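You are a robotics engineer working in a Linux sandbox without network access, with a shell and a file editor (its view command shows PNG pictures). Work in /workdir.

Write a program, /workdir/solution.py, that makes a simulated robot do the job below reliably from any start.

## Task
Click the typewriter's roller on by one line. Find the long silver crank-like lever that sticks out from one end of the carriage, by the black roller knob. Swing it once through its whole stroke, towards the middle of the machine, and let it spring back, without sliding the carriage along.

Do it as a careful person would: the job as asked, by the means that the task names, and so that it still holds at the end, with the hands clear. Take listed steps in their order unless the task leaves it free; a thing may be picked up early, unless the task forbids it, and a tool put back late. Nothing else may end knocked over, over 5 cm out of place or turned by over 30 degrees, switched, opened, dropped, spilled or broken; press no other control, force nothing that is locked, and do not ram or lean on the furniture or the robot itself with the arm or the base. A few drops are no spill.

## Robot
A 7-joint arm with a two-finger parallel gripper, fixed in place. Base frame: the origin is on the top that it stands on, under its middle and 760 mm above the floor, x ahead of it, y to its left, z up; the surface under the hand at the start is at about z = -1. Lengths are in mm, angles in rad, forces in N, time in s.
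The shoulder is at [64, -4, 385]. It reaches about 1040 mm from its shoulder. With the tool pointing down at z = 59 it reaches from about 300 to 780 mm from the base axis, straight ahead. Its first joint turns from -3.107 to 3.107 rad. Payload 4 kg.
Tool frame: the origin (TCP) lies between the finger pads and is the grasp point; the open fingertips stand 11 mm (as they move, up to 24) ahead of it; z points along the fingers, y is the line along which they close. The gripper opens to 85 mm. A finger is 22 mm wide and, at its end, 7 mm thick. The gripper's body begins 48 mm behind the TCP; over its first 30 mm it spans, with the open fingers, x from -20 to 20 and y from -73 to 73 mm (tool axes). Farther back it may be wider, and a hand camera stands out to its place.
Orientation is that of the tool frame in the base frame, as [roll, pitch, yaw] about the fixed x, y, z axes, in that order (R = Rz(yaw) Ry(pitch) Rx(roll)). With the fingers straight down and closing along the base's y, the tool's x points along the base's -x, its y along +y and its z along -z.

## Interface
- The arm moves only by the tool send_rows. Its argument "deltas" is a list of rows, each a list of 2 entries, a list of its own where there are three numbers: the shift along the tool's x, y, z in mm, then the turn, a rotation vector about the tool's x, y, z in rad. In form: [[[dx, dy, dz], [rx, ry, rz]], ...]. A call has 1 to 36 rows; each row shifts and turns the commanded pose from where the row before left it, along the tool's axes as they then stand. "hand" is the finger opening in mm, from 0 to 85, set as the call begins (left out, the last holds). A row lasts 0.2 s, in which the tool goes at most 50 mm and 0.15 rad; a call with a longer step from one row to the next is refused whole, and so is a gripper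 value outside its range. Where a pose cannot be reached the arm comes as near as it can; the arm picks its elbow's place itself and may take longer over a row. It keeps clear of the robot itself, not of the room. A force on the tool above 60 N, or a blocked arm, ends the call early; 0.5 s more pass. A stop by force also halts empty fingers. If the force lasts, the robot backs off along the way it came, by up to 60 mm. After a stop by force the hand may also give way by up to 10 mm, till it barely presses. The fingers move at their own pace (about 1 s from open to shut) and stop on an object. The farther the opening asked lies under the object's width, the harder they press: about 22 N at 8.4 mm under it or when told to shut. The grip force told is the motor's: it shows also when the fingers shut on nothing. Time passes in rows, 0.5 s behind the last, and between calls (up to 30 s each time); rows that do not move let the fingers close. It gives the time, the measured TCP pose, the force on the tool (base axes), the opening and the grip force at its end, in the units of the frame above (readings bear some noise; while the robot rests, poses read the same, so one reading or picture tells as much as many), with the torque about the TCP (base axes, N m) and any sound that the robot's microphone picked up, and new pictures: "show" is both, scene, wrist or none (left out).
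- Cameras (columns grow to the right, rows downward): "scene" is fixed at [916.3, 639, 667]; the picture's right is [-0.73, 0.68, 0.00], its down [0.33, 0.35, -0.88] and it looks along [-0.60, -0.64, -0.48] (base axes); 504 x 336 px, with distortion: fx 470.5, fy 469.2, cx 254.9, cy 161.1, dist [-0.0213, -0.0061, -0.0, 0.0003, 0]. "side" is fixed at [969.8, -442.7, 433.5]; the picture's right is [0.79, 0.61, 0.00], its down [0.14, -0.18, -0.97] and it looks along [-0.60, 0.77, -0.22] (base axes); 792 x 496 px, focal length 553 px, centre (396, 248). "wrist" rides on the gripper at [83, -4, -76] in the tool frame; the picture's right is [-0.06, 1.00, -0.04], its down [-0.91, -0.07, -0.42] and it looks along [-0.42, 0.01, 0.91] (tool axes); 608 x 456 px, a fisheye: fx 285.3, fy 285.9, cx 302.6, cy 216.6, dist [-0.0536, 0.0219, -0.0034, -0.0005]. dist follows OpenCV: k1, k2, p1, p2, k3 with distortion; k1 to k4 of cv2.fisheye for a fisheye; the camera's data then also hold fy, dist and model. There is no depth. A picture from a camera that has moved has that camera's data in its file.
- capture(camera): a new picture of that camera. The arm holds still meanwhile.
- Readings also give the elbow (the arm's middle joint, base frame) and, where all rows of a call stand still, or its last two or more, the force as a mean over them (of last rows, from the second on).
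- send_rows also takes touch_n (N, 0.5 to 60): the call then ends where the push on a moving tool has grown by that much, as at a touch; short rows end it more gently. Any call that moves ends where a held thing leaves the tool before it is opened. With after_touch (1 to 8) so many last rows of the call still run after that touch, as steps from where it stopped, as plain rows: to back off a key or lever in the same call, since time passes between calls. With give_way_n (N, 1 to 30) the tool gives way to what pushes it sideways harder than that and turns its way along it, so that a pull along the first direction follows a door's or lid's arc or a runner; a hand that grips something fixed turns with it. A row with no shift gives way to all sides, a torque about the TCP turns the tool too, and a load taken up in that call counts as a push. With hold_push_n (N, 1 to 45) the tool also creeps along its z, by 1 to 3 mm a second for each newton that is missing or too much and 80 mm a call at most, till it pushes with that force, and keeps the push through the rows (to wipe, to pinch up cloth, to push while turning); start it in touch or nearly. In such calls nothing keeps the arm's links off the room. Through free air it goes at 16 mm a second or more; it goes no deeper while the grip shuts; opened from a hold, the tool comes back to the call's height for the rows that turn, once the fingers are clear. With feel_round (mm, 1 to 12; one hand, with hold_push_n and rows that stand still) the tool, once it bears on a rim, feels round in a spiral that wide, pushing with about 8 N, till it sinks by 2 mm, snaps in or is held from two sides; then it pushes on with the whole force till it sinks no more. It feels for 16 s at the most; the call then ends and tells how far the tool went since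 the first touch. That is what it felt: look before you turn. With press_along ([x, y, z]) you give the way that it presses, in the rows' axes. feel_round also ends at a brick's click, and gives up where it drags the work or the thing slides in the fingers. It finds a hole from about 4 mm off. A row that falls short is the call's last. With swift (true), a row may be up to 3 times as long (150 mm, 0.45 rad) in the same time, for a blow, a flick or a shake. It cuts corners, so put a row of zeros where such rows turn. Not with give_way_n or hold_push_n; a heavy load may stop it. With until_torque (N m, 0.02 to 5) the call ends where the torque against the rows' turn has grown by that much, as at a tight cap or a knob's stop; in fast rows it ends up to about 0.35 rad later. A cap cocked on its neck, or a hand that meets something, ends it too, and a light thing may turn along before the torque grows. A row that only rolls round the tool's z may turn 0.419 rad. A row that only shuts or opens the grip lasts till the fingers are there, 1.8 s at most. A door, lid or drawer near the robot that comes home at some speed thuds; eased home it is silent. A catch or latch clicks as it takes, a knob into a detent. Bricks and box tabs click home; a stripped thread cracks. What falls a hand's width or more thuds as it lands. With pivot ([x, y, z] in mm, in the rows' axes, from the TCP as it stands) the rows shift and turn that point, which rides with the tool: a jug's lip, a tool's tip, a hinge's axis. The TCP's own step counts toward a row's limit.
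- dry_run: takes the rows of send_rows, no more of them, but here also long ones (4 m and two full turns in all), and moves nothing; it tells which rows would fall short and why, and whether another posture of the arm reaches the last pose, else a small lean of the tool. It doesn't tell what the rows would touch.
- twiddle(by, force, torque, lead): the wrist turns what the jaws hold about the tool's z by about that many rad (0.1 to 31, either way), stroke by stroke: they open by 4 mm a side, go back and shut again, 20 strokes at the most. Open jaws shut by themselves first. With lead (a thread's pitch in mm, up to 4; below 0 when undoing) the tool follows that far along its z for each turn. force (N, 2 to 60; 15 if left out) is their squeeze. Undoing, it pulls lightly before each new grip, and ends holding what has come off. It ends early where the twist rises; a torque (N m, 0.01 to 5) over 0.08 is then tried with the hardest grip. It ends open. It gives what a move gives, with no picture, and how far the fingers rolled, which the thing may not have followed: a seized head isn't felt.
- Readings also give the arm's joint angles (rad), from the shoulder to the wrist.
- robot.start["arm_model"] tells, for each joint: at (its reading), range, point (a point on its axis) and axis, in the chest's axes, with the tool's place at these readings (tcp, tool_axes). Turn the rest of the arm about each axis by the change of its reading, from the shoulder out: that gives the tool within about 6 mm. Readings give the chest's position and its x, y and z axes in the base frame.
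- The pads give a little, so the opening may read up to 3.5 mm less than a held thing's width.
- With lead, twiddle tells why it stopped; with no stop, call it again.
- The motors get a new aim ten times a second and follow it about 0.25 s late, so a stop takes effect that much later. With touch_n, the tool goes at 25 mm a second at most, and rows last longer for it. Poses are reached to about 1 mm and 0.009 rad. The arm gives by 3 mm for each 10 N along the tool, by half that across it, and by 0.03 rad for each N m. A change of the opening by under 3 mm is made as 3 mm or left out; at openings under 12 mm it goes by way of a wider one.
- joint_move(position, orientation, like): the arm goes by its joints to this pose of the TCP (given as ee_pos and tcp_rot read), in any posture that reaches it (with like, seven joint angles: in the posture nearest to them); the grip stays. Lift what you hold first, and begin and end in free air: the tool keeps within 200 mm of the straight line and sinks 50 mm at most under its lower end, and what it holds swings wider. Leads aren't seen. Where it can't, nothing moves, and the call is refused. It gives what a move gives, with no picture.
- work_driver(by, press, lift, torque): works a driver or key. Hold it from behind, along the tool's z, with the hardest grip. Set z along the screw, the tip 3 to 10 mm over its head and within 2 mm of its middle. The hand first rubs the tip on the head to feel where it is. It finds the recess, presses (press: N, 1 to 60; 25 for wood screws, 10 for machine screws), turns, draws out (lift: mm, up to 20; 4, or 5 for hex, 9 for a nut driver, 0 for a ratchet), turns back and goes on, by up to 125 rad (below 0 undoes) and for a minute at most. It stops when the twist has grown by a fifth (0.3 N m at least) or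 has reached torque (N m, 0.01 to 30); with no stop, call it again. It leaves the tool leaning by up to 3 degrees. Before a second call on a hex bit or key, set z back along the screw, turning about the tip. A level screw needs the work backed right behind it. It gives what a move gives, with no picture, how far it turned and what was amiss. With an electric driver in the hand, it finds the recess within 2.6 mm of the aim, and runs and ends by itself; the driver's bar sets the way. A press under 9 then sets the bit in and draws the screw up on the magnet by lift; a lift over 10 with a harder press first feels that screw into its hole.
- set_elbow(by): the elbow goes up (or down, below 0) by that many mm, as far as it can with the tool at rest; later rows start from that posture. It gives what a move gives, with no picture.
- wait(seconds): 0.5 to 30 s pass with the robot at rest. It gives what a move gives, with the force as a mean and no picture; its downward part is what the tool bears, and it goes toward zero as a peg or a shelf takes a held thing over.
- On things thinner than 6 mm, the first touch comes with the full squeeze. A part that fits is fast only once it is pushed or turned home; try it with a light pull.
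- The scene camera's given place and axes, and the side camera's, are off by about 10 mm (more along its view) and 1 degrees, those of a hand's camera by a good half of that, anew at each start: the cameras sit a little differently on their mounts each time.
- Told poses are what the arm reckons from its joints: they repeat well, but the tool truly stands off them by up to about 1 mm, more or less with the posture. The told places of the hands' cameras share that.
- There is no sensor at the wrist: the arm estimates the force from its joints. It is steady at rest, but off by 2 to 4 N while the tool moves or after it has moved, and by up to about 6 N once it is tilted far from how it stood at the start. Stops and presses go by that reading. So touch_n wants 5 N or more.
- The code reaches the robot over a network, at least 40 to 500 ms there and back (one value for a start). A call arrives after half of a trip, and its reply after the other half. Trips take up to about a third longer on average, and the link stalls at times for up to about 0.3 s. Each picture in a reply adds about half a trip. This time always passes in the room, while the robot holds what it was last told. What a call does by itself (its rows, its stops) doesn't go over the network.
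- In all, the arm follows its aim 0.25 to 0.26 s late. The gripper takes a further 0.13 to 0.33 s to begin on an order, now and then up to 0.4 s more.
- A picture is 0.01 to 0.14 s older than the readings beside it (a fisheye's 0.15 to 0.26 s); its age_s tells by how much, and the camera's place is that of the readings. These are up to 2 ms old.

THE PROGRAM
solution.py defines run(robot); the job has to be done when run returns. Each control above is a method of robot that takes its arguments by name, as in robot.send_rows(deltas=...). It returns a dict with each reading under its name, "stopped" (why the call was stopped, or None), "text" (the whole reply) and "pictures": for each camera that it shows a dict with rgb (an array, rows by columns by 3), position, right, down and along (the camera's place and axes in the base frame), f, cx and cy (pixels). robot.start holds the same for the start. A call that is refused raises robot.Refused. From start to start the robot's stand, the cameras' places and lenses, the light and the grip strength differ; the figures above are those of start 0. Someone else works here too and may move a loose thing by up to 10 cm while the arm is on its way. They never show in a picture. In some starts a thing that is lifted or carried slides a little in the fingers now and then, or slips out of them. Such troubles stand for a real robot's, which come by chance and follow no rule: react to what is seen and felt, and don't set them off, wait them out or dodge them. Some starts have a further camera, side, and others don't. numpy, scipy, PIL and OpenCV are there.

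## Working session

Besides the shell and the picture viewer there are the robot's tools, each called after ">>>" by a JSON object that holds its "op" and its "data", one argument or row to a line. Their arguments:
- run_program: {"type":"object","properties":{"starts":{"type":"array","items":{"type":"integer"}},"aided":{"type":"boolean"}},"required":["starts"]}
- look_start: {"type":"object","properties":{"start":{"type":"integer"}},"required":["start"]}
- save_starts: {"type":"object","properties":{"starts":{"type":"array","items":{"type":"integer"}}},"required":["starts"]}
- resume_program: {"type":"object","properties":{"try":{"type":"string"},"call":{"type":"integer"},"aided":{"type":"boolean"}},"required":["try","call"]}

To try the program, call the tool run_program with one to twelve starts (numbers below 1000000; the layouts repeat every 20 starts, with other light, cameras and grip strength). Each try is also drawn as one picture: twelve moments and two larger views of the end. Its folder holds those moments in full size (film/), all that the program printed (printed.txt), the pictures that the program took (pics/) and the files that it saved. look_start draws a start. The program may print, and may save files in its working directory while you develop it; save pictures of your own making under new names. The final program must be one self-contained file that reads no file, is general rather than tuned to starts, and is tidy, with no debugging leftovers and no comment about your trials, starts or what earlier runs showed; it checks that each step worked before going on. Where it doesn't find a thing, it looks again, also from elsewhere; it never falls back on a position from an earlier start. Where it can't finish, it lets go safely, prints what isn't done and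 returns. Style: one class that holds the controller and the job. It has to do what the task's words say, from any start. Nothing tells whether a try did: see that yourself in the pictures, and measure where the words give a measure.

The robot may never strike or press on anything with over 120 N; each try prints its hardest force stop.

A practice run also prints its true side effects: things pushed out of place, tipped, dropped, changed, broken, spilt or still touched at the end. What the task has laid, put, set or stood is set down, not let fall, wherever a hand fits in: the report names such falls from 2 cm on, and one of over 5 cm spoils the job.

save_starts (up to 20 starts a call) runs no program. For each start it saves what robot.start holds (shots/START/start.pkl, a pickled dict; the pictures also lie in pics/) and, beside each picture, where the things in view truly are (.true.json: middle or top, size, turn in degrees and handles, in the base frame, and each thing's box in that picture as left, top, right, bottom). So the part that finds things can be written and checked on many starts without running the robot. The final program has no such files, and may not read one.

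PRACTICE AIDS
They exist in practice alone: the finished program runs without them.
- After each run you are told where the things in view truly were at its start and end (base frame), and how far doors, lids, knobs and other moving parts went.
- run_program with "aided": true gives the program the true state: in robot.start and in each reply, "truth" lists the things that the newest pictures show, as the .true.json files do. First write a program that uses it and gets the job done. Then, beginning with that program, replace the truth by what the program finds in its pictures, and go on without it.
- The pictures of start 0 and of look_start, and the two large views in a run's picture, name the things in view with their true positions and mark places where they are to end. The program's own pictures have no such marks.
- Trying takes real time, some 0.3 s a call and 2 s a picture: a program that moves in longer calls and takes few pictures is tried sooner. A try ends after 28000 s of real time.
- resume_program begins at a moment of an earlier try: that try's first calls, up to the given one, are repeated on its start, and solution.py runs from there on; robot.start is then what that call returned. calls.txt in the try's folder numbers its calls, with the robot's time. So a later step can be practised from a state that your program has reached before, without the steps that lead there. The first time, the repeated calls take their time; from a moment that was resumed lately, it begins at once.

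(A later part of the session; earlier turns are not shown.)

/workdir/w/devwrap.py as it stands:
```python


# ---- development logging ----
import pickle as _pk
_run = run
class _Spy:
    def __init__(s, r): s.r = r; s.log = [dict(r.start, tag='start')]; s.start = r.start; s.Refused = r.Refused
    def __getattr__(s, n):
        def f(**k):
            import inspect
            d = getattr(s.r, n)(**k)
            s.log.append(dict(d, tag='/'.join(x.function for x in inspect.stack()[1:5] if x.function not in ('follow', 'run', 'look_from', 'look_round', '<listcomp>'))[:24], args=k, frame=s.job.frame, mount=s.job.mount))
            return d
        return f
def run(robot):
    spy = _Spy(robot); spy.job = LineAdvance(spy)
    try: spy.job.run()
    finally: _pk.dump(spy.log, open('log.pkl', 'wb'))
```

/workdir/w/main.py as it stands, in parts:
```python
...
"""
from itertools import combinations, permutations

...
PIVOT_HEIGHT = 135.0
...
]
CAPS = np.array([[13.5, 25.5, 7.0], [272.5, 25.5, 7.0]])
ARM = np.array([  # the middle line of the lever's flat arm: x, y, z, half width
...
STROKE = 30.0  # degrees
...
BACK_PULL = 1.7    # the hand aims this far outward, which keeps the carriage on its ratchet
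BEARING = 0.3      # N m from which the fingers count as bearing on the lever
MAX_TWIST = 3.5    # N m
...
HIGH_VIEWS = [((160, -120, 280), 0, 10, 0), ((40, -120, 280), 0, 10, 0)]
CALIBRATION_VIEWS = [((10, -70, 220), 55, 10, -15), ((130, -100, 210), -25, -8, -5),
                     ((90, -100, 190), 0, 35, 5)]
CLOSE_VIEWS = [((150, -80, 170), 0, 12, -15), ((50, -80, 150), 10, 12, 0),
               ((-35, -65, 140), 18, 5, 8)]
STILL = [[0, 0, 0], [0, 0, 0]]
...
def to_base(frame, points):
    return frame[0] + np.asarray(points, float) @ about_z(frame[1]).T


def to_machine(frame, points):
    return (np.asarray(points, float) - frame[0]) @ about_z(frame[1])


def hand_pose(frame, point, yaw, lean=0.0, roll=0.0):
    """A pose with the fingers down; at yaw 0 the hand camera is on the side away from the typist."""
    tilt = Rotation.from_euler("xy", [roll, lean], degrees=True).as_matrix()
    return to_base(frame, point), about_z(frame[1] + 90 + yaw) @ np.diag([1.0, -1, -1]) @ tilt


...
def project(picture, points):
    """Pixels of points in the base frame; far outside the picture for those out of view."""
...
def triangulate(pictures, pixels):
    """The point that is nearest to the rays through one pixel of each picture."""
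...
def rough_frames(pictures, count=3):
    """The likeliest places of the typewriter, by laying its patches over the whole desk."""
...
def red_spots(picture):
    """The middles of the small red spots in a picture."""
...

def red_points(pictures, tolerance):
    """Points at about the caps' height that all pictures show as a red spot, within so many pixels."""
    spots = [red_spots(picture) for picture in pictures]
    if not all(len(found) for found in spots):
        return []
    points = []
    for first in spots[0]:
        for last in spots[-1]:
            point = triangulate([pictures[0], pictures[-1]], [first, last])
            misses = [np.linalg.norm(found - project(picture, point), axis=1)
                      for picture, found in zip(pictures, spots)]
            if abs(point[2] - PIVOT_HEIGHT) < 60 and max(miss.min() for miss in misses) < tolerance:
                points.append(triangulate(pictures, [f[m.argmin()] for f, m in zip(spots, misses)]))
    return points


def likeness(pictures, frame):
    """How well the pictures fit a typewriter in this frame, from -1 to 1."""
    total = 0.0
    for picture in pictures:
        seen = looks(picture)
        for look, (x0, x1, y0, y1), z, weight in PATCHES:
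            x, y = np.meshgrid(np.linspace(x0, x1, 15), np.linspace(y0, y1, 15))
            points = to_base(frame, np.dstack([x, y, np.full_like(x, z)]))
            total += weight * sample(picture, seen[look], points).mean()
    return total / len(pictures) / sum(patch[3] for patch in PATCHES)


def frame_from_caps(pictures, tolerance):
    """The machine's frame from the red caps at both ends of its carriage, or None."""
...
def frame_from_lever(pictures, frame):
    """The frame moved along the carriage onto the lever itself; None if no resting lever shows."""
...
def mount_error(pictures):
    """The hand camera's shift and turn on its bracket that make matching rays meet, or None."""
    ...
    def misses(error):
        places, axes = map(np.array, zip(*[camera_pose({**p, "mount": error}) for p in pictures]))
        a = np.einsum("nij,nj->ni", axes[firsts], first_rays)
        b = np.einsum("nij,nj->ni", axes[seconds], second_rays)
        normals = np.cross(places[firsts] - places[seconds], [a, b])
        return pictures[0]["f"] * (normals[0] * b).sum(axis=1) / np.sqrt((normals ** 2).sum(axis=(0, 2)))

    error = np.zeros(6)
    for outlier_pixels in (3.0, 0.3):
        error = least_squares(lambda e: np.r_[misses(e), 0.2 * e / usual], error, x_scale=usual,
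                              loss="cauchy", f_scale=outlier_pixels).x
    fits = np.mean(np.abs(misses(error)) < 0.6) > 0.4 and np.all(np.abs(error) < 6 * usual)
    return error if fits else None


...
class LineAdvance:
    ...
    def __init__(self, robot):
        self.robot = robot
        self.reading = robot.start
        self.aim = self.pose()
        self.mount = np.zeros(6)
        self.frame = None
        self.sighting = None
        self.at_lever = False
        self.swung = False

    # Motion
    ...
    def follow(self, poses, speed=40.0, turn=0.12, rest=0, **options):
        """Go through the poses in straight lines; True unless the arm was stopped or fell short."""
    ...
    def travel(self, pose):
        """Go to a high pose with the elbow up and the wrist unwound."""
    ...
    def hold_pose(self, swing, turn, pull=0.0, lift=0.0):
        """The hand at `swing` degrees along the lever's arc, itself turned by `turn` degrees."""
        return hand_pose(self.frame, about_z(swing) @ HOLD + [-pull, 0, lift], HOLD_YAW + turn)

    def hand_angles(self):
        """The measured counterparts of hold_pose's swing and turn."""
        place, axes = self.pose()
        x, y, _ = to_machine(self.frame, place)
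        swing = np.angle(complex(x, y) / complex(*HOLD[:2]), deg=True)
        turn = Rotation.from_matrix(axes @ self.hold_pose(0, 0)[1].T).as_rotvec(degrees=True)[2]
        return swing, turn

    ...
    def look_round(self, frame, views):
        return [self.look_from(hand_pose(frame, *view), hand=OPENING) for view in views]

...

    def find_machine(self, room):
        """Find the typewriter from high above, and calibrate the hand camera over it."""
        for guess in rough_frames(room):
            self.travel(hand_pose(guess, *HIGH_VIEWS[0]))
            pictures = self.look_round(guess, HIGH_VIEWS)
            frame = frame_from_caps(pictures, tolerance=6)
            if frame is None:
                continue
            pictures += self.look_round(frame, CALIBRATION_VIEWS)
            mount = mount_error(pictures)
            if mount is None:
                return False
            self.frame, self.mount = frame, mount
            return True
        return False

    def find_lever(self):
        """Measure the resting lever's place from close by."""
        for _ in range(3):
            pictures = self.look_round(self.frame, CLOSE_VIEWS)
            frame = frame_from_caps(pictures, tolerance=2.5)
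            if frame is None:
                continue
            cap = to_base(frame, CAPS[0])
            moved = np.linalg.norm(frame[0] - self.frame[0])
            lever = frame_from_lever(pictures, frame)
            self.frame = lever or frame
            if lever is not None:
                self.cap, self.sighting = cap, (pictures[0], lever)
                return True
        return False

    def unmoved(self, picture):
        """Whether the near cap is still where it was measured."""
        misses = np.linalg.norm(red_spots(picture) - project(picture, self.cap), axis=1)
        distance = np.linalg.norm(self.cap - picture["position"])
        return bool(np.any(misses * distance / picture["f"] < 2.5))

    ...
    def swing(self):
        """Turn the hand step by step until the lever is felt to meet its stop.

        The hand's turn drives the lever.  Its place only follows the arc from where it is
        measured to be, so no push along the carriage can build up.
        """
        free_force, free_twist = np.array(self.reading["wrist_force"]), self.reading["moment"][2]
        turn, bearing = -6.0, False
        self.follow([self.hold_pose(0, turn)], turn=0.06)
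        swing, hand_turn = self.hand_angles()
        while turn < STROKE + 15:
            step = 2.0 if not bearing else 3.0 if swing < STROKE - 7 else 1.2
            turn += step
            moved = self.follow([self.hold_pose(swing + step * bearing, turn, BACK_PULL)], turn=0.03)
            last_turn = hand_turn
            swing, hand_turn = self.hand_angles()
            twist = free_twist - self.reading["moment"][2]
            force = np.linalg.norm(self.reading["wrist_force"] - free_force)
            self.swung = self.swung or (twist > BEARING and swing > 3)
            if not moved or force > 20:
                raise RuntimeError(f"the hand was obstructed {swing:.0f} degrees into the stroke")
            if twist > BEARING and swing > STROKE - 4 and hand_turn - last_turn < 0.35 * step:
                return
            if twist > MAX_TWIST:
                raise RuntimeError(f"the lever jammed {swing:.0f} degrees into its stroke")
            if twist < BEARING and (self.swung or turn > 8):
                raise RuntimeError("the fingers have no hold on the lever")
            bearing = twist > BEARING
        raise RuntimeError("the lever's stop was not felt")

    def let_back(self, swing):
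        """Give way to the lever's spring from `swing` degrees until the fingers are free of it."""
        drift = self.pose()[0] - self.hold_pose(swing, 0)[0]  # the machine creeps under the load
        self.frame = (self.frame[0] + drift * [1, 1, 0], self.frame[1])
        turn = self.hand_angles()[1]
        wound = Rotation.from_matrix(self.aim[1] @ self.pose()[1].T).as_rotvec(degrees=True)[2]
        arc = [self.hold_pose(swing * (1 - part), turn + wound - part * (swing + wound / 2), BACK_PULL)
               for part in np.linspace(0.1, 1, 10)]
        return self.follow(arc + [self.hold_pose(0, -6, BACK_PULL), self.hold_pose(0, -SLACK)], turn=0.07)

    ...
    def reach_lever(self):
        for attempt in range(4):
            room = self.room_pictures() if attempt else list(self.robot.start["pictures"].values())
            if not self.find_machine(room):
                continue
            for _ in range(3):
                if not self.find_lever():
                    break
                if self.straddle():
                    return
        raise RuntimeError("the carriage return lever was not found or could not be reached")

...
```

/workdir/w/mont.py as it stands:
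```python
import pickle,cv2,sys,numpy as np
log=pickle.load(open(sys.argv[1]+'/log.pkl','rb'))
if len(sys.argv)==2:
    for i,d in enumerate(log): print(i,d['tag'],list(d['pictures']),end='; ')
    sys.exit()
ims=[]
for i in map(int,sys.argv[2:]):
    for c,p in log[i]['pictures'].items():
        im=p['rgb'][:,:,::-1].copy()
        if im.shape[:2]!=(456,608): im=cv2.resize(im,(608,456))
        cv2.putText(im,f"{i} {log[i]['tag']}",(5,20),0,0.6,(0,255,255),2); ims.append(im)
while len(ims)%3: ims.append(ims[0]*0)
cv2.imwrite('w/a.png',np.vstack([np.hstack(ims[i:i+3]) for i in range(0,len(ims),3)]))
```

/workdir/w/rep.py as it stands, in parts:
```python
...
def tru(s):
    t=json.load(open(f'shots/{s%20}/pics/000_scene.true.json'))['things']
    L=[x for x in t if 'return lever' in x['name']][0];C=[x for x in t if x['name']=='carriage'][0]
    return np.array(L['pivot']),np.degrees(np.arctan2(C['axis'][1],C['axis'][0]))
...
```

>>> {"op": "run_program", "data": {
  "starts": [3,9,13],
  "aided": true
}}

```text
start 3: the program ran to its end; ended at 53 s after 25 calls; force stops 0; side effects: none; picture: runs/009_start3/film.png
truly, at the start (base frame, mm): carriage return lever middle [686.0, 12.0, 136.0], turned to -0.0 degrees (shut 0.0, open 30.0); carriage middle [601.0, -147.0, 96.0], slid to -59.0 (shut -102.0, open 101.0)
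truly, at the end (base frame, mm): carriage return lever middle [686.0, 12.0, 136.0], turned to -0.0 degrees (shut 0.0, open 30.0); carriage middle [601.0, -147.0, 96.0], slid to -59.0 (shut -102.0, open 101.0); line start margin stop middle [707.0, -73.0, 137.0], slid to 0.0 (shut 0.0, open 51.0); carriage release lever middle [704.0, -58.0, 125.0], turned to -0.0 degrees (shut 0.0, open 16.0); paper guide middle [678.0, -86.0, 123.0], slid to 12.0 (shut 0.0, open 30.0); thin ribbon spool middle [576.0, -69.0, 105.0], turned to 0.0 degrees (shut 0.0, open 360.0); touch control lever middle [549.0, -30.0, 89.0], slid to 9.0 (shut 0.0, open 40.0); paper bail middle [580.0, -129.0, 125.0], turned to -0.0 degrees (shut 0.0, open 70.0); platen knob middle [584.0, -128.0, 104.0], turned to 15.0 degrees (shut 0.0, open 360.0); thin spool ribbon middle [560.0, -115.0, 100.0], turned to -0.0 degrees (shut 0.0, open 10.0); ribbon cover lid middle [517.0, -142.0, 169.0], turned to 88.4 degrees (shut 0.0, open 89.0); letter a type bar middle [549.0, -79.0, 80.0], turned to 0.2 degrees (shut 0.0, open 131.0); two type bar middle [546.0, -79.0, 78.0], turned to 0.2 degrees (shut 0.0, open 130.0); letter z type bar middle [543.0, -80.0, 76.0], turned to 0.2 degrees (shut 0.0, open 129.0); letter w type bar middle [540.0, -80.0, 74.0], turned to 0.2 degrees (shut 0.0, open 129.0); backspace key middle [527.0, 5.0, 57.0], slid to -0.0 (shut 0.0, open 13.0)
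truly, parts that move: carriage return lever turns from 0 (shut) to 30 (open) degrees: -0 at the start, -0 to 18.9 on the way, -0 at the end; carriage slides from -102 (shut) to 101 (open) mm: -59 at the start, -59 to -59 on the way, -59 at the end; ribbon cover lid turns from 0 (shut) to 89 (open) degrees: 88.2 at the start, 88.2 to 88.4 on the way, 88.4 at the end; paper bail turns from 0 (shut) to 70 (open) degrees: -0 at the start, -0 to -0 on the way, -0 at the end; thin ribbon spool turns from 0 (shut) to 360 (open) degrees: -0 at the start, -0 to -0 on the way, 0 at the end; thin spool ribbon turns from 0 (shut) to 10 (open) degrees: -0 at the start, -0 to -0 on the way, -0 at the end; platen knob turns from 0 (shut) to 360 (open) degrees: 0 at the start, 0 to 15 on the way, 15 at the end; paper guide slides from 0 (shut) to 30 (open) mm: 12 at the start, 12 to 12 on the way, 12 at the end
Not done: the fingers have no hold on the lever.

start 9: the program ran to its end; ended at 141 s after 72 calls; force stops 0; side effects: none; picture: runs/009_start9/film.png
truly, at the start (base frame, mm): carriage return lever middle [443.0, 482.0, 143.0], turned to -0.0 degrees (shut 0.0, open 30.0); carriage middle [504.0, 312.0, 103.0], slid to -59.0 (shut -102.0, open 101.0); ribbon cover lid middle [443.0, 253.0, 176.0], turned to 88.2 degrees (shut 0.0, open 89.0); thin ribbon spool middle [429.0, 345.0, 112.0], turned to -0.0 degrees (shut 0.0, open 360.0); paperback middle [246.0, 574.0, 99.0], turned 175.0 degrees; backspace key middle [342.0, 359.0, 64.0], slid to -0.0 (shut 0.0, open 13.0); two key middle [341.0, 337.0, 63.0], slid to -0.0 (shut 0.0, open 13.0); paper bail middle [476.0, 308.0, 132.0], turned to -0.0 degrees (shut 0.0, open 70.0);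 three key middle [342.0, 319.0, 63.0], slid to -0.0 (shut 0.0, open 13.0); letter q key middle [325.0, 346.0, 54.0], slid to -0.0 (shut 0.0, open 13.0); letter w key middle [325.0, 328.0, 54.0], slid to -0.0 (shut 0.0, open 13.0); shift lock key middle [312.0, 360.0, 47.0], slid to -0.0 (shut 0.0, open 13.0); four key middle [342.0, 300.0, 63.0], slid to -0.0 (shut 0.0, open 13.0); letter a key middle [310.0, 340.0, 47.0], slid to -0.0 (shut 0.0, open 13.0); letter e key middle [326.0, 309.0, 54.0], slid to -0.0 (shut 0.0, open 13.0); thin spool ribbon middle [452.0, 303.0, 107.0], turned to -0.0 degrees (shut 0.0, open 10.0)
truly, at the end (base frame, mm): carriage return lever middle [443.0, 482.0, 143.0], turned to -0.0 degrees (shut 0.0, open 30.0); carriage middle [504.0, 312.0, 103.0], slid to -59.0 (shut -102.0, open 101.0); line start margin stop middle [520.0, 440.0, 144.0], slid to 0.0 (shut 0.0, open 51.0); carriage release lever middle [507.0, 448.0, 131.0], turned to -0.0 degrees (shut 0.0, open 16.0); paper guide middle [510.0, 409.0, 129.0], slid to 12.0 (shut 0.0, open 30.0); thin ribbon spool middle [429.0, 345.0, 112.0], turned to -0.0 degrees (shut 0.0, open 360.0); touch control lever middle [382.0, 352.0, 95.0], slid to 9.0 (shut 0.0, open 40.0); paper bail middle [476.0, 308.0, 132.0], turned to -0.0 degrees (shut 0.0, open 70.0); platen knob middle [479.0, 312.0, 110.0], turned to 0.0 degrees (shut 0.0, open 360.0); thin spool ribbon middle [452.0, 303.0, 107.0], turned to -0.0 degrees (shut 0.0, open 10.0); ribbon cover lid middle [443.0, 253.0, 176.0], turned to 88.2 degrees (shut 0.0, open 89.0); backspace key middle [342.0, 359.0, 64.0], slid to -0.0 (shut 0.0, open 13.0); paperback middle [246.0, 574.0, 99.0], turned 175.0 degrees; two key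 middle [341.0, 337.0, 63.0], slid to -0.0 (shut 0.0, open 13.0); letter q key middle [325.0, 346.0, 54.0], slid to -0.0 (shut 0.0, open 13.0); three key middle [342.0, 319.0, 63.0], slid to -0.0 (shut 0.0, open 13.0)
truly, parts that move: carriage return lever turns from 0 (shut) to 30 (open) degrees: -0 at the start, -0 to -0 on the way, -0 at the end; carriage slides from -102 (shut) to 101 (open) mm: -59 at the start, -59 to -59 on the way, -59 at the end; ribbon cover lid turns from 0 (shut) to 89 (open) degrees: 88.2 at the start, 88.2 to 88.2 on the way, 88.2 at the end; thin ribbon spool turns from 0 (shut) to 360 (open) degrees: -0 at the start, -0 to -0 on the way, -0 at the end; backspace key slides from 0 (shut) to 13 (open) mm: -0 at the start, -0 to -0 on the way, -0 at the end; two key slides from 0 (shut) to 13 (open) mm: -0 at the start, -0 to -0 on the way, -0 at the end; paper bail turns from 0 (shut) to 70 (open) degrees: -0 at the start, -0 to -0 on the way, -0 at the end; three key slides from 0 (shut) to 13 (open) mm: -0 at the start, -0 to -0 on the way, -0 at the end
Not done: the carriage return lever was not found or could not be reached.

start 13: the program ran to its end; ended at 64 s after 34 calls; force stops 0; side effects: none; picture: runs/009_start13/film.png
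truly, at the start (base frame, mm): carriage return lever middle [-5.0, -583.0, 135.0], turned to -0.0 degrees (shut 0.0, open 30.0); carriage middle [-170.0, -511.0, 95.0], slid to -59.0 (shut -102.0, open 101.0); ribbon cover lid middle [-172.0, -426.0, 168.0], turned to 88.2 degrees (shut 0.0, open 89.0); paper bail middle [-155.0, -488.0, 124.0], turned to -0.0 degrees (shut 0.0, open 70.0); line end margin stop middle [-279.0, -437.0, 136.0], slid to 0.0 (shut 0.0, open 51.0); full ribbon spool middle [-230.0, -355.0, 104.0], turned to 0.0 degrees (shut 0.0, open 360.0); full spool ribbon middle [-215.0, -401.0, 99.0], turned to -0.0 degrees (shut 0.0, open 10.0); paper release lever middle [-273.0, -424.0, 124.0], turned to 0.0 degrees (shut 0.0, open 26.0); ribbon carrier middle [-180.0, -435.0, 95.0], slid to -0.0 (shut 0.0, open 12.0); thin ribbon spool middle [-95.0, -479.0, 104.0], turned to -0.0 degrees (shut 0.0, open 360.0); thin spool ribbon middle [-142.0, -467.0, 99.0], turned to -0.0 degrees (shut 0.0, open 10.0); platen knob middle [-153.0, -492.0, 102.0], turned to 0.0 degrees (shut 0.0, open 360.0); half type bar middle [-204.0, -366.0, 79.0], turned to 0.1 degrees (shut 0.0, open 131.0); slash type bar middle [-201.0, -366.0, 77.0], turned to 0.1 degrees (shut 0.0, open 131.0); hyphen type bar middle [-198.0, -367.0, 75.0], turned to 0.1 degrees (shut 0.0, open 130.0); semicolon type bar middle [-195.0, -367.0, 73.0], turned to 0.1 degrees (shut 0.0, open 129.0)
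truly, at the end (base frame, mm): carriage return lever middle [-4.0, -584.0, 135.0], turned to -0.0 degrees (shut 0.0, open 30.0); carriage middle [-170.0, -512.0, 95.0], slid to -59.0 (shut -102.0, open 101.0); line start margin stop middle [-87.0, -611.0, 136.0], slid to -0.0 (shut 0.0, open 51.0); carriage release lever middle [-73.0, -608.0, 124.0], turned to -0.0 degrees (shut 0.0, open 16.0); paper guide middle [-103.0, -583.0, 121.0], slid to 12.0 (shut 0.0, open 30.0); thin ribbon spool middle [-94.0, -480.0, 104.0], turned to 0.0 degrees (shut 0.0, open 360.0); touch control lever middle [-57.0, -450.0, 88.0], slid to 9.0 (shut 0.0, open 40.0); paper bail middle [-154.0, -489.0, 124.0], turned to -0.0 degrees (shut 0.0, open 70.0); platen knob middle [-152.0, -494.0, 102.0], turned to 15.0 degrees (shut 0.0, open 360.0); thin spool ribbon middle [-141.0, -468.0, 99.0], turned to -0.0 degrees (shut 0.0, open 10.0); ribbon cover lid middle [-171.0, -428.0, 168.0], turned to 88.4 degrees (shut 0.0, open 89.0); backspace key middle [-24.0, -426.0, 56.0], slid to -0.0 (shut 0.0, open 13.0); letter x type bar middle [-111.0, -437.0, 68.0], turned to 0.1 degrees (shut 0.0, open 126.0); reed bundle middle [-93.0, -797.0, 150.0], turned 171.0 degrees; two key middle [-40.0, -411.0, 55.0], slid to -0.0 (shut 0.0, open 13.0); letter e type bar middle [-112.0, -434.0, 67.0], turned to 0.1 degrees (shut 0.0, open 125.0)
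truly, parts that move: carriage return lever turns from 0 (shut) to 30 (open) degrees: -0 at the start, -0 to 30 on the way, -0 at the end; carriage slides from -102 (shut) to 101 (open) mm: -59 at the start, -59 to -59 on the way, -59 at the end; ribbon cover lid turns from 0 (shut) to 89 (open) degrees: 88.2 at the start, 88.2 to 88.4 on the way, 88.4 at the end; paper bail turns from 0 (shut) to 70 (open) degrees: -0 at the start, -0 to -0 on the way, -0 at the end; line end margin stop slides from 0 (shut) to 51 (open) mm: 0 at the start, 0 to 0 on the way, 0 at the end; full ribbon spool turns from 0 (shut) to 360 (open) degrees: 0 at the start, 0 to 0 on the way, 0 at the end; full spool ribbon turns from 0 (shut) to 10 (open) degrees: -0 at the start, -0 to -0 on the way, -0 at the end; paper release lever turns from 0 (shut) to 26 (open) degrees: 0 at the start, 0 to 0 on the way, 0 at the end
Done: the lever met its stop and is back at rest; the carriage moved 0.4 mm.
```

```bash
cd /workdir; python3 w/rep.py runs/009_start3 runs/009_start13 | grep -v find_ | cut -c1-170; python3 w/rep.py runs/009_start9 | head -22 | cut -c1-150;  python3 w/mont.py runs/009_start9 2 3 4 5 6 7 8 9 10
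```

```text
runs/009_start3
0 start 0.0 [  24.5 -461.4  303.6] sw 32.4 tu -165.5 F [0. 0. 0.] 0.0 85.0 | -0.0 [0. 0. 0.] -59.0   
10 straddle/rea 32.4 [-31.8 -63.8 105.4] sw 2.9 tu -14.8 F [ 1. -1. -1.] 0.05 48.4 | -0.0 [0. 0. 0.] -59.0 (array([ 0.8, -4.8,  4.3]), 0.4)  
11 straddle/rea 33.6 [-31.6 -63.5  60.3] sw 3.0 tu -14.8 F [ 1. -1. -0.] 0.1 48.4 | -0.0 [0. 0. 0.] -59.0 (array([ 0.8, -4.8,  4.3]), 0.4)  
12 straddle/rea 35.8 [-31.4 -63.8  19.5] sw 3.2 tu -14.8 F [0. 0. 0.] 0.06 48.4 | -0.0 [0. 0. 0.] -59.0 (array([ 0.8, -4.8,  4.3]), 0.4)  
13 straddle/rea 37.0 [-31.6 -63.5  20.3] sw 3.0 tu -14.8 F [ 0. -0. -0.] 0.07 48.4 | -0.0 [0. 0. 0.] -59.0 (array([ 0.8, -4.8,  4.3]), 0.4)  
14 swing 38.3 [-32.1 -63.4  20.7] sw 2.5 tu -5.7 F [ 1. -1. -1.] 0.16 48.4 | 0.9 [0. 0. 1.] -59.0   
15 swing 39.2 [-34.2 -63.5  20.6] sw 1.1 tu -3.9 F [0. 0. 0.] 0.1 48.4 | 0.2 [0. 0. 1.] -59.0   
16 swing 40.2 [-34.2 -63.8  20.3] sw 1.1 tu -2.1 F [ 3. -0.  0.] -0.01 48.8 | 0.6 [0. 0. 1.] -59.0   
17 swing 41.2 [-33.  -64.3  20.1] sw 2.2 tu -0.6 F [ 5. -3.  0.] -0.46 48.8 | 2.0 [0. 0. 1.] -59.0   
18 swing 42.2 [-29.4 -66.2  20.3] sw 5.4 tu 2.6 F [ 3. -2. -0.] -0.11 48.8 | 5.1 [0. 0. 1.] -59.0   
19 swing 43.2 [-27.8 -66.8  20.2] sw 6.8 tu 4.1 F [ 6. -5.  1.] -0.36 48.8 | 6.6 [0. 0. 1.] -59.0   
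20 swing 44.4 [-24.  -68.3  20.4] sw 10.0 tu 7.5 F [ 5. -3. -1.] -0.32 48.8 | 10.0 [0. 0. 1.] -59.0   
21 swing 45.3 [-20.2 -69.2  20.4] sw 13.1 tu 10.5 F [ 4. -2.  1.] -0.37 48.8 | 13.0 [0. 0. 1.] -59.0   
22 swing 46.3 [-16.9 -70.2  20.2] sw 15.9 tu 13.3 F [ 5. -3. -0.] -0.33 48.8 | 15.8 [0. 0. 1.] -59.0   
23 swing 47.3 [-13.2 -70.9  20.1] sw 18.9 tu 16.4 F [ 3. -1. -1.] -0.2 48.8 | 18.9 [0. 0. 1.] -59.0   
24 let_back 50.9 [-31.9 -64.3  20. ] sw 3.0 tu -14.7 F [ 1.  1. -1.] 0.03 48.4 | -0.0 [0. 0. 1.] -59.0   
25 withdraw 53.3 [-32.2 -64.  145. ] sw 2.7 tu -14.6 F [ 2. -0. -2.] 0.17 48.4 | -0.0 [0. 0. 1.] -59.0   
runs/009_start13
0 start 0.0 [ 212.9 -138.   301. ] sw 86.4 tu -80.1 F [0. 0. 0.] 0.0 85.1 | -0.0 [0. 0. 0.] -59.0   
10 straddle/rea 27.3 [-31.8 -63.3 104.3] sw 2.7 tu -14.8 F [1. 2. 0.] -0.03 48.4 | -0.0 [0. 0. 0.] -59.0 (array([ 0.9, -4.2,  3.7]), 0.3)  
11 straddle/rea 28.8 [-32.2 -63.   59.7] sw 2.3 tu -14.7 F [ 2. -1.  1.] -0.09 48.4 | -0.0 [0. 0. 0.] -59.0 (array([ 0.9, -4.2,  3.7]), 0.3)  
12 straddle/rea 31.2 [-31.6 -63.   19.2] sw 2.7 tu -14.8 F [2. 3. 1.] 0.09 48.4 | -0.0 [0. 0. 0.] -59.0 (array([ 0.9, -4.2,  3.7]), 0.3)  
13 straddle/rea 32.6 [-31.8 -62.9  19.7] sw 2.6 tu -14.8 F [2. 3. 1.] 0.1 48.4 | -0.0 [0. 0. 0.] -59.0 (array([ 0.9, -4.2,  3.7]), 0.3)  
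14 swing 34.3 [-32.2 -63.   19.4] sw 2.3 tu -6.0 F [1. 1. 2.] -0.13 48.4 | 0.6 [0. 0. 0.] -59.0   
15 swing 35.5 [-33.7 -62.3  19.5] sw 1.0 tu -4.0 F [-0.  0.  0.] -0.18 48.4 | 0.1 [ 1. -1.  0.] -59.0   
16 swing 36.7 [-34.  -63.3  19. ] sw 1.2 tu -2.1 F [ 4. -2.  2.] -0.43 48.4 | 0.8 [0. 0. 0.] -59.0   
17 swing 37.9 [-31.  -64.3  19.2] sw 3.7 tu 0.5 F [ 3. -0.  2.] -0.43 48.8 | 3.1 [0. 0. 0.] -59.0   
18 swing 39.0 [-27.9 -65.7  18.9] sw 6.4 tu 3.5 F [ 4. -2.  1.] -0.44 48.8 | 6.1 [0. 0. 0.] -59.0   
19 swing 40.2 [-24.7 -67.1  18.9] sw 9.2 tu 6.4 F [ 4. -2.  2.] -0.57 48.8 | 8.9 [0. 0. 0.] -59.0   
20 swing 41.4 [-21.  -68.3  19.1] sw 12.3 tu 9.5 F [ 2. -3.  0.] -0.6 48.8 | 12.0 [0. 0. 0.] -59.0   
21 swing 42.6 [-17.5 -69.3  19.1] sw 15.2 tu 12.5 F [ 6. -3.  1.] -0.57 48.8 | 15.0 [0. 0. 0.] -59.0   
22 swing 43.8 [-14.5 -69.9  19. ] sw 17.7 tu 15.2 F [ 6. -1.  0.] -0.64 48.8 | 17.6 [0. 0. 0.] -59.0   
23 swing 45.0 [-10.8 -70.6  19. ] sw 20.7 tu 18.3 F [ 5. -2.  2.] -0.5 49.1 | 20.7 [0. 0. 0.] -59.0   
24 swing 46.1 [ -7.  -71.1  19.2] sw 23.7 tu 21.4 F [ 4. -1.  1.] -0.53 49.1 | 23.8 [0. 0. 0.] -59.0   
25 swing 47.3 [ -3.8 -71.3  19.1] sw 26.3 tu 24.1 F [7. 0. 1.] -0.69 49.1 | 26.5 [0. 0. 0.] -59.0   
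26 swing 48.3 [ -2.2 -71.2  19.2] sw 27.6 tu 25.5 F [ 5. -0.  3.] -0.45 49.1 | 27.9 [0. 0. 0.] -59.0   
27 swing 49.3 [ -1.  -71.4  19. ] sw 28.6 tu 26.5 F [ 6.  0. -0.] -0.52 49.1 | 28.8 [0. 0. 0.] -59.0   ['heard: thud']
28 swing 50.2 [  0.4 -71.4  19.1] sw 29.7 tu 27.7 F [ 5. -3.  0.] -0.54 49.1 | 30.0 [0. 0. 0.] -59.0   
29 swing 51.2 [  0.5 -71.5  19.1] sw 29.8 tu 28.0 F [ 3. -2.  0.] -1.08 49.1 | 30.0 [-1.  1.  0.] -59.0   
30 let_back 55.0 [-33.6 -63.2  19.9] sw 1.4 tu -14.8 F [2. 0. 0.] -0.05 48.4 | -0.0 [-1.  0.  0.] -59.0   
31 withdraw 57.6 [-33.3 -63.5 144.7] sw 1.7 tu -14.7 F [ 2.  1. -1.] -0.14 48.4 | -0.0 [-1.  0.  0.] -59.0   
runs/009_start9
0 start 0.0 [  57.1 -253.7  305. ] sw 42.1 tu 146.2 F [0. 0. 0.] 0.0 85.2 | -0.0 [0. 0. 0.] -59.0   
1 travel/find_ 10.9 [ 151.1 -124.5  277. ] sw 79.9 tu -33.6 F [-2.  0.  1.] 0.08 85.2 | -0.0 [0. 0. 0.] -59.0   
2 find_machine 12.9 [ 151.1 -124.5  277. ] sw 79.9 tu -33.6 F [-1.  0.  1.] 0.09 48.5 | -0.0 [0. 0. 0.] -59.0   
3 find_machine 14.5 [  31.1 -121.4  277. ] sw 43.7 tu -33.6 F [0. 2. 2.] 0.07 48.5 | -0.0 [0. 0. 0.] -59.0   
4 find_machine 17.7 [  9.3 -74.9 222.5] sw 36.5 tu 20.7 F [-1.  1.  0.] -0.01 48.5 | -0.0 [0. 0. 0.] -59.0   
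5 find_machine 21.1 [ 129.3 -105.1  212.3] sw 80.3 tu -57.5 F [1. 2. 0.] -0.03 48.5 | -0.0 [0. 0. 0.] -59.0   
6 find_machine 23.6 [  89.2 -105.3  193. ] sw 69.7 tu -30.1 F [-0.  1. -1.] -0.09 48.5 | -0.0 [0. 0. 0.] -59.0   
7 find_lever 26.0 [148.3 -84.8 172.6] sw 89.6 tu -33.9 F [-2.  1.  0.] 0.1 48.5 | -0.0 [0. 0. 0.] -59.0   
8 find_lever 27.6 [ 49.  -84.7 152.5] sw 59.4 tu -22.7 F [-1.  1. -1.] -0.06 48.5 | -0.0 [0. 0. 0.] -59.0   
9 find_lever 29.2 [-36.1 -69.2 142.5] sw 1.8 tu -14.5 F [-2.  1.  1.] 0.08 48.5 | -0.0 [0. 0. 0.] -59.0   
10 find_lever 31.2 [149.6 -85.3 173. ] sw 89.7 tu -34.2 F [-1.  0.  0.] 0.11 48.5 | -0.0 [0. 0. 0.] -59.0   
11 find_lever 32.8 [ 49.  -84.5 152.7] sw 59.5 tu -22.7 F [-2.  1.  2.] -0.12 48.5 | -0.0 [0. 0. 0.] -59.0   
12 find_lever 34.4 [-35.2 -69.  142.6] sw 2.4 tu -14.4 F [-2.  1.  2.] -0.01 48.5 | -0.0 [0. 0. 0.] -59.0   
13 find_lever 36.5 [149.4 -85.3 172.7] sw 89.7 tu -34.2 F [ 2. -0.  0.] 0.08 48.5 | -0.0 [0. 0. 0.] -59.0   
14 find_lever 38.1 [ 49.  -84.8 152.8] sw 59.4 tu -22.8 F [-1.  1. -1.] 0.04 48.5 | -0.0 [0. 0. 0.] -59.0   
15 find_lever 39.7 [-35.8 -69.9 142.8] sw 2.3 tu -14.7 F [-0.  0.  1.] -0.07 48.5 | -0.0 [0. 0. 0.] -59.0   
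16 room_pictures/reach_leve
17 room_pictures/reach_leve
18 room_pictures/reach_leve
19 travel/find_ 43.5 [-35.9 -70.1 277. ] sw 2.3 tu -14.7 F [-3.  0.  2.] -0.04 48.5 | -0.0 [0. 0. 0.] -59.0   
20 travel/find_ 45.9 [ 151.9 -124.   276.9] sw 80.2 tu -33.5 F [-3.  1.  2.] -0.06 48.5 | -0.0 [0. 0. 0.] -59.0   
```

View /workdir/w/a.png

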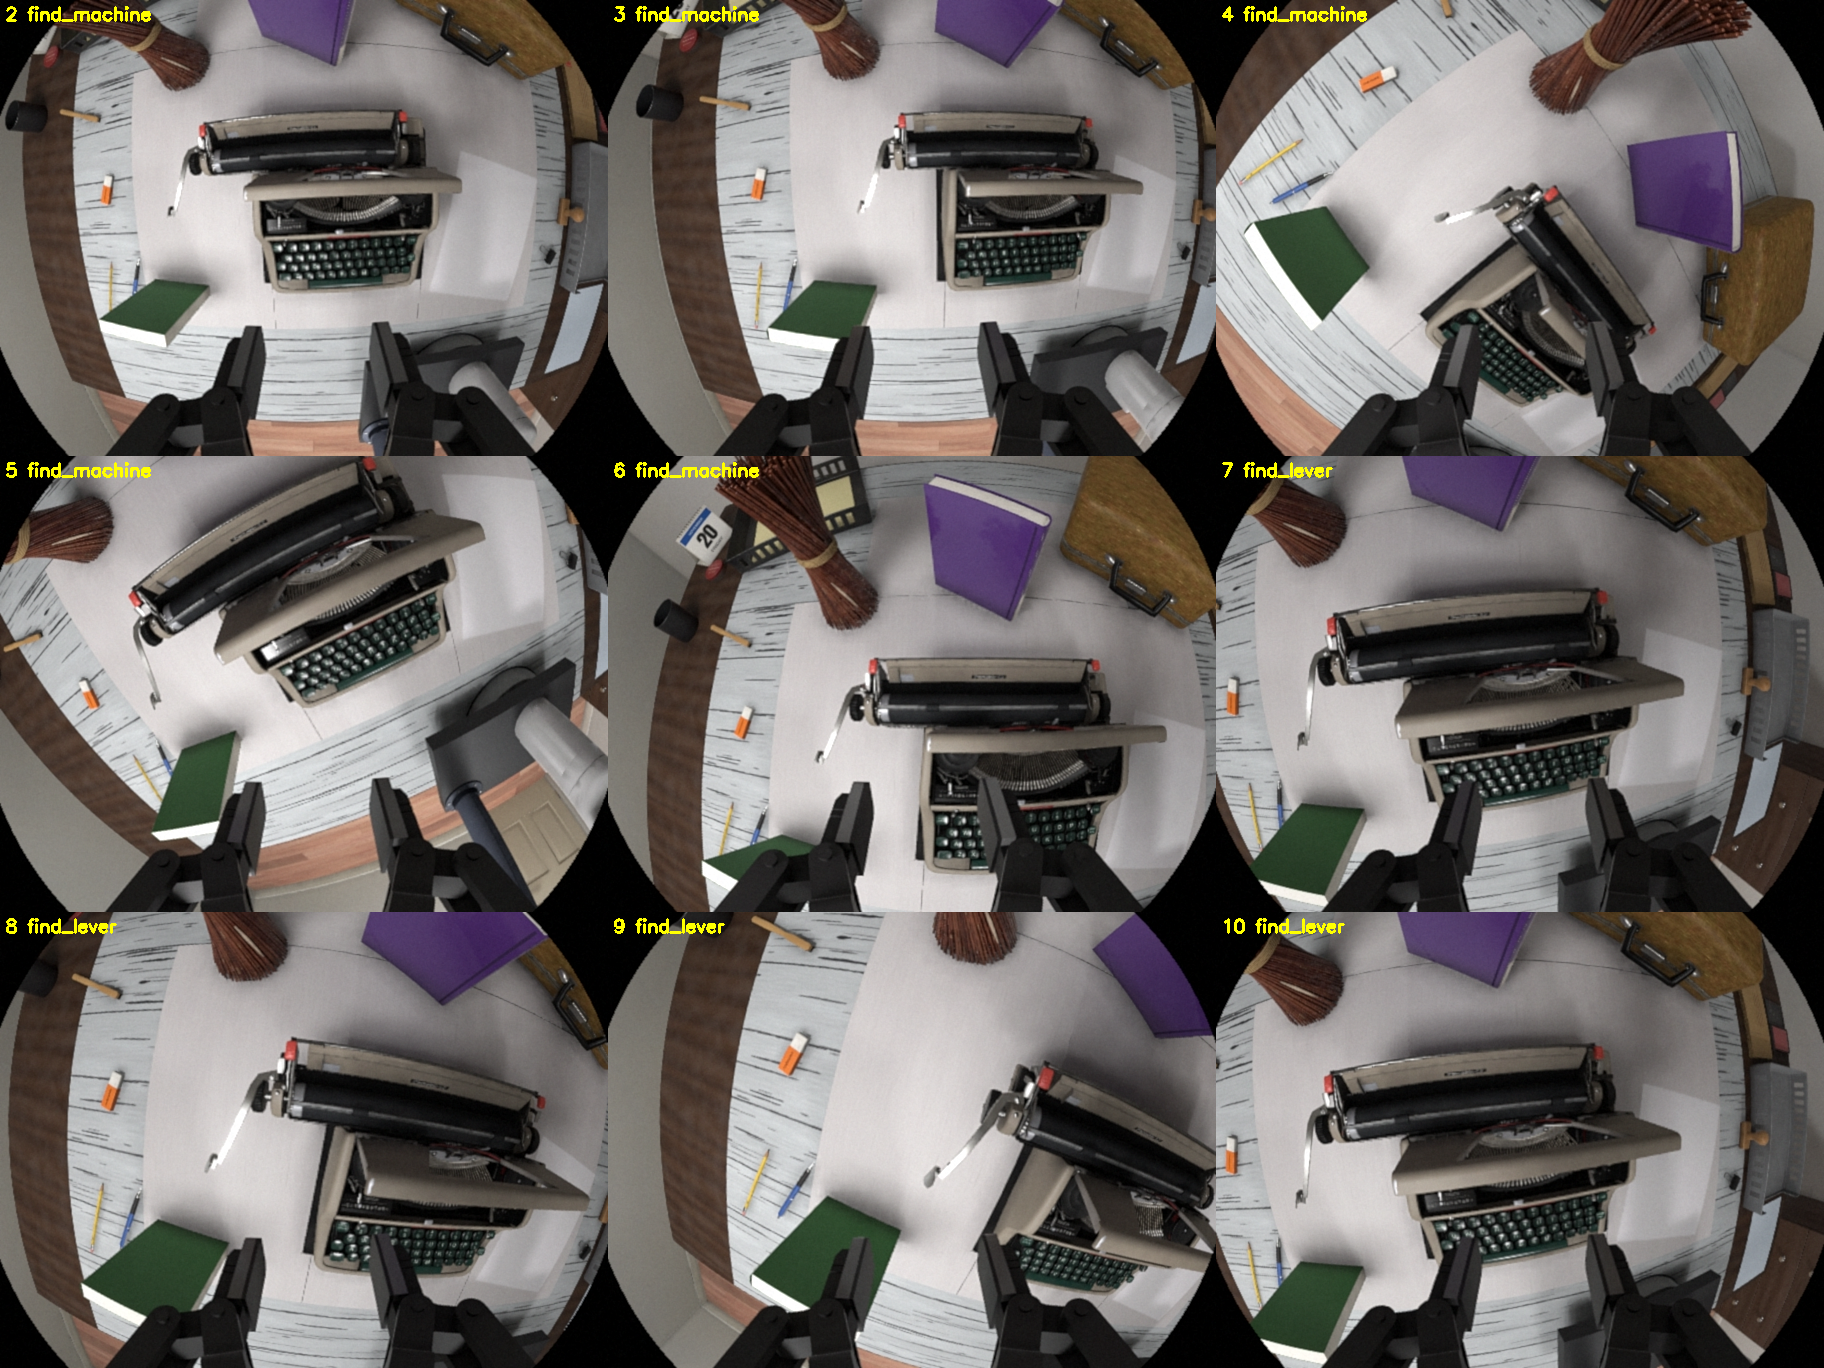

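```bash
cd /workdir; cat > w/t4.py <<'E'
import pickle,re,sys,time
from main import *
from rep import tru
np.set_printoptions(suppress=True,precision=2,linewidth=200)
for r,sets in [('runs/004_start0',[range(1,16)]),('runs/009_start3',[range(2,7),range(2,11)]),('runs/009_start9',[range(2,7),range(2,10)]),('runs/009_start13',[range(2,7),range(2,11)])]:
    log=pickle.load(open(r+'/log.pkl','rb'));F=tru(int(re.search(r'start(\d+)',r)[1]))
    for idx in sets:
        pics=[log[i]['pictures']['wrist'] for i in idx];t=time.process_time()
        m=mount_error(pics);print(r,len(pics),m[:3],np.degrees(m[3:]),'%.1fs'%(time.process_time()-t))
        pics=[{**p,'mount':m} for p in pics]
        for c in CAPS:
            ps,px=[],[]
            for p in pics:
                s=red_spots(p)
                if not len(s): continue
                d=np.linalg.norm(s-project(p,to_base(F,c)),axis=1)
                if d.min()<12: ps.append(p);px.append(s[d.argmin()])
            X=triangulate(ps,px);print('   ',to_machine(F,X),[round(float(np.linalg.norm(project(p,X)-u)),1) for p,u in zip(ps,px)])
E
python3 w/t4.py
```

```text
runs/004_start0 15 [  8.79   2.77 -11.1 ] [-0.09 -0.33 -0.48] 2.3s
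    [13.2  23.02  9.61] [0.6, 0.2, 0.9, 0.6, 2.3, 0.3, 0.5, 1.5, 0.0, 1.6, 0.7, 0.8, 0.2, 0.4]
    [270.97  25.67  10.26] [0.4, 0.5, 0.5, 1.9, 0.2, 0.8]
runs/009_start3 5 [ 2.75 -1.68 11.83] [-0.12 -0.56 -0.22] 0.5s
    [13.92 21.06 10.93] [0.1, 0.4, 0.3, 0.0, 0.2]
    [272.1   22.99   9.45] [0.0, 0.2, 0.2, 0.0]
runs/009_start3 9 [ 2.35 -2.6  11.19] [-0.18 -0.43 -0.35] 1.1s
    [13.75 21.62 10.65] [0.1, 0.4, 0.0, 0.2, 0.2, 0.0, 0.2, 0.4, 0.5]
    [271.66  24.14  11.  ] [0.2, 0.4, 0.3, 0.4, 0.3, 0.1, 0.4, 0.4]
runs/009_start9 5 [ 3.36 -1.2   1.15] [-0.03 -0.35 -0.12] 0.5s
    [15.09 20.73 12.59] [0.3, 0.7, 0.4, 0.2, 0.5]
    [271.77  20.85  10.74] [0.5, 0.5, 0.3, 0.2, 0.3]
runs/009_start9 8 [ 2.98 -1.91  0.45] [-0.04 -0.25 -0.26] 0.9s
    [14.87 21.48 11.97] [0.2, 0.7, 0.4, 0.4, 0.5, 0.2, 0.3, 0.3]
    [272.03  22.11  11.15] [0.4, 0.5, 0.2, 0.4, 0.2, 0.3, 0.2]
runs/009_start13 5 [-0.17 -0.73 -4.3 ] [-0.04 -0.24 -0.5 ] 0.4s
    [14.74 21.4  10.92] [0.3, 0.1, 0.2, 0.4, 0.3]
    [272.65  23.28   9.49] [0.2, 0.1, 0.1, 0.4]
runs/009_start13 9 [-0.74 -1.23 -4.73] [-0.08 -0.15 -0.51] 1.0s
    [14.52 21.9  10.28] [0.3, 0.1, 0.0, 0.5, 0.3, 0.4, 0.4, 0.5, 0.6]
    [272.2   23.61  10.54] [0.3, 0.1, 0.1, 0.2, 0.4, 0.2, 0.3, 0.4]
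```

```bash
cd /workdir; python3 - <<'E'
import re
s=open('w/main.py').read()
def sub(a,b):
    global s
    assert s.count(a)==1,a
    s=s.replace(a,b)
def block(start,end,new):
    global s
    i=s.index(start);j=s.index(end,i);s=s[:i]+new+s[j:]
sub("[[13.5, 25.5, 7.0], [272.5, 25.5, 7.0]]","[[14.0, 22.0, 10.7], [271.8, 23.8, 10.7]]")
sub("""[((150, -80, 170), 0, 12, -15), ((50, -80, 150), 10, 12, 0),
               ((-35, -65, 140), 18, 5, 8)]""","""[((150, -100, 180), 0, 10, -12), ((55, -80, 150), 10, 12, 3),
               ((-35, -70, 150), 15, 8, 15)]""")
block("def red_points","def likeness",'''def red_points(pictures, tolerance):
    """Points at about the caps' height on which red spots of two or more pictures agree."""
    spots = [red_spots(picture) for picture in pictures]
    tracks = set()
    for i, j in combinations(range(len(pictures)), 2):
        for pair in product(spots[i], spots[j]):
            point = triangulate([pictures[i], pictures[j]], pair)
            track = frozenset((k, tuple(spot)) for k, picture in enumerate(pictures) for spot in spots[k]
                              if np.linalg.norm(spot - project(picture, point)) < tolerance)
            if len(track) >= 2 and abs(point[2] - PIVOT_HEIGHT - CAPS[0, 2]) < 60:
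                tracks.add(track)
    return [triangulate(*zip(*[(pictures[k], spot) for k, spot in track]))
            for track in tracks if not any(track < other for other in tracks)]


''')
sub("combinations, permutations","combinations, permutations, product")
sub("fits = np.mean(np.abs(misses(error)) < 0.6) > 0.4 and","fits = np.mean(np.abs(misses(error)) < 0.6) > 0.3 and")
block("    def find_machine","    def unmoved",'''    def find_machine(self, room):
        """Find the typewriter in the room's pictures and confirm it from high above."""
        for guess in rough_frames(room):
            self.travel(hand_pose(guess, *HIGH_VIEWS[0]))
            pictures = self.look_round(guess, HIGH_VIEWS)
            self.frame = frame_from_caps(pictures, tolerance=6)
            if self.frame is not None:
                self.survey = pictures + self.look_round(self.frame, CALIBRATION_VIEWS)
                return True
        return False

    def find_lever(self, calibrate):
        """Measure the resting lever's place from close by, trying other viewpoints if need be."""
        for aside in ((0, 0, 0), (-25, -25, 10), (25, -10, 40)):
            pictures = self.look_round((to_base(self.frame, aside), self.frame[1]), CLOSE_VIEWS)
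            mount = mount_error(self.survey + pictures) if calibrate else self.mount
            if mount is None:
                continue
            self.mount = mount
            pictures = [{**picture, "mount": mount} for picture in pictures]
            carriage = frame_from_caps(pictures, tolerance=2.5)
            if carriage is None:
                continue
            lever = frame_from_lever(pictures, carriage)
            self.frame = lever or carriage
            if lever is not None:
                self.cap, self.sighting = to_base(carriage, CAPS[0]), (pictures[0], carriage)
                return True
        return False

''')
sub("""        self.sighting = None
""","""        self.survey = []
        self.cap = None
        self.sighting = None
""")
sub("""        self.swung = False
""","")
sub("""                if not self.find_lever():""","""                if not self.find_lever(calibrate=True):""")
sub("""        if not self.find_lever():""","""        if not self.find_lever(calibrate=False):""")
block("        free_force, free_twist =","    def let_back",'''        free_force, free_twist = np.array(self.reading["wrist_force"]), self.reading["moment"][2]
        turn, seat, windups = -7.0, None, []
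        self.follow([self.hold_pose(0, turn)], turn=0.06)
        swing = 0.0
        while turn < STROKE + 15:
            bearing, near_stop = seat is not None, swing > STROKE - 6
            step = 1.0 if near_stop else 3.0 if bearing else 2.0
            turn += step
            moved = self.follow([self.hold_pose(swing + step * bearing, turn, BACK_PULL)],
                                turn=0.006 if near_stop else 0.03)
            swing, hand_turn = self.hand_angles()
            twist = free_twist - self.reading["moment"][2]
            windups.append(turn - hand_turn)
            if not moved or np.linalg.norm(self.reading["wrist_force"] - free_force) > 20:
                raise RuntimeError(f"the hand was obstructed {swing:.0f} degrees into the stroke")
            if bearing and abs(hand_turn - swing - seat) > 7:
                raise RuntimeError("the lever slipped from the fingers")
            if swing > STROKE - 4 and windups[-1] - windups[-3] > 0.8:
                return
            if twist > MAX_TWIST:
                raise RuntimeError(f"the lever jammed {swing:.0f} degrees into its stroke")
            if not bearing and (twist > BEARING or swing > 4):
                seat = hand_turn - swing
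            if seat is None and turn > 10:
                raise RuntimeError("the fingers got no hold on the lever")
        raise RuntimeError("the lever's stop was not felt")

''')
sub("BEARING = 0.3 ","BEARING = 0.4 ")
open('w/main.py','w').write(s)
E
python3 -c "
import sys;sys.path.insert(0,'w')
from main import *
F=(np.zeros(3),0)
for v in HIGH_VIEWS+CALIBRATION_VIEWS+CLOSE_VIEWS:
    p,R=hand_pose(F,*v);print(v,'cam',(p+R@[80,0,-77]).round(),(R@[-.43,0,.9]).round(2),'wrist',(p-R[:,2]*310).round(), 'reach',[round(np.linalg.norm(p-R[:,2]*310-np.array(b))) for b in ([437,-468,255],[445,-462,255],[394,-453,250])])
"; cat w/main.py w/devwrap.py > solution.py
```

```text
((160, -120, 280), 0, 10, 0) cam [160. -55. 370.] [-0.   -0.27 -0.96] wrist [ 160. -174.  585.] reach [522, 523, 495]
((40, -120, 280), 0, 10, 0) cam [ 40. -55. 370.] [-0.   -0.27 -0.96] wrist [  40. -174.  585.] reach [594, 597, 562]
((10, -70, 220), 55, 10, -15) cam [-55. -49. 307.] [ 0.36  0.03 -0.93] wrist [   7. -166.  515.] reach [587, 590, 550]
((130, -100, 210), -25, -8, -5) cam [162. -16. 275.] [-0.16 -0.53 -0.83] wrist [124. -50. 516.] reach [584, 584, 554]
((90, -100, 190), 0, 35, 5) cam [ 97. -78. 299.] [-0.08  0.16 -0.98] wrist [ 117. -277.  443.] reach [417, 421, 381]
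((150, -100, 180), 0, 10, -12) cam [134. -34. 268.] [ 0.19 -0.27 -0.94] wrist [  86. -153.  479.] reach [522, 524, 487]
((55, -80, 150), 10, 12, 3) cam [ 48. -18. 242.] [-0.01 -0.24 -0.97] wrist [  82. -141.  453.] reach [522, 524, 486]
((-35, -70, 150), 15, 8, 15) cam [-34.   2. 235.] [-0.15 -0.35 -0.92] wrist [ 53. -89. 447.] reach [572, 573, 536]
```

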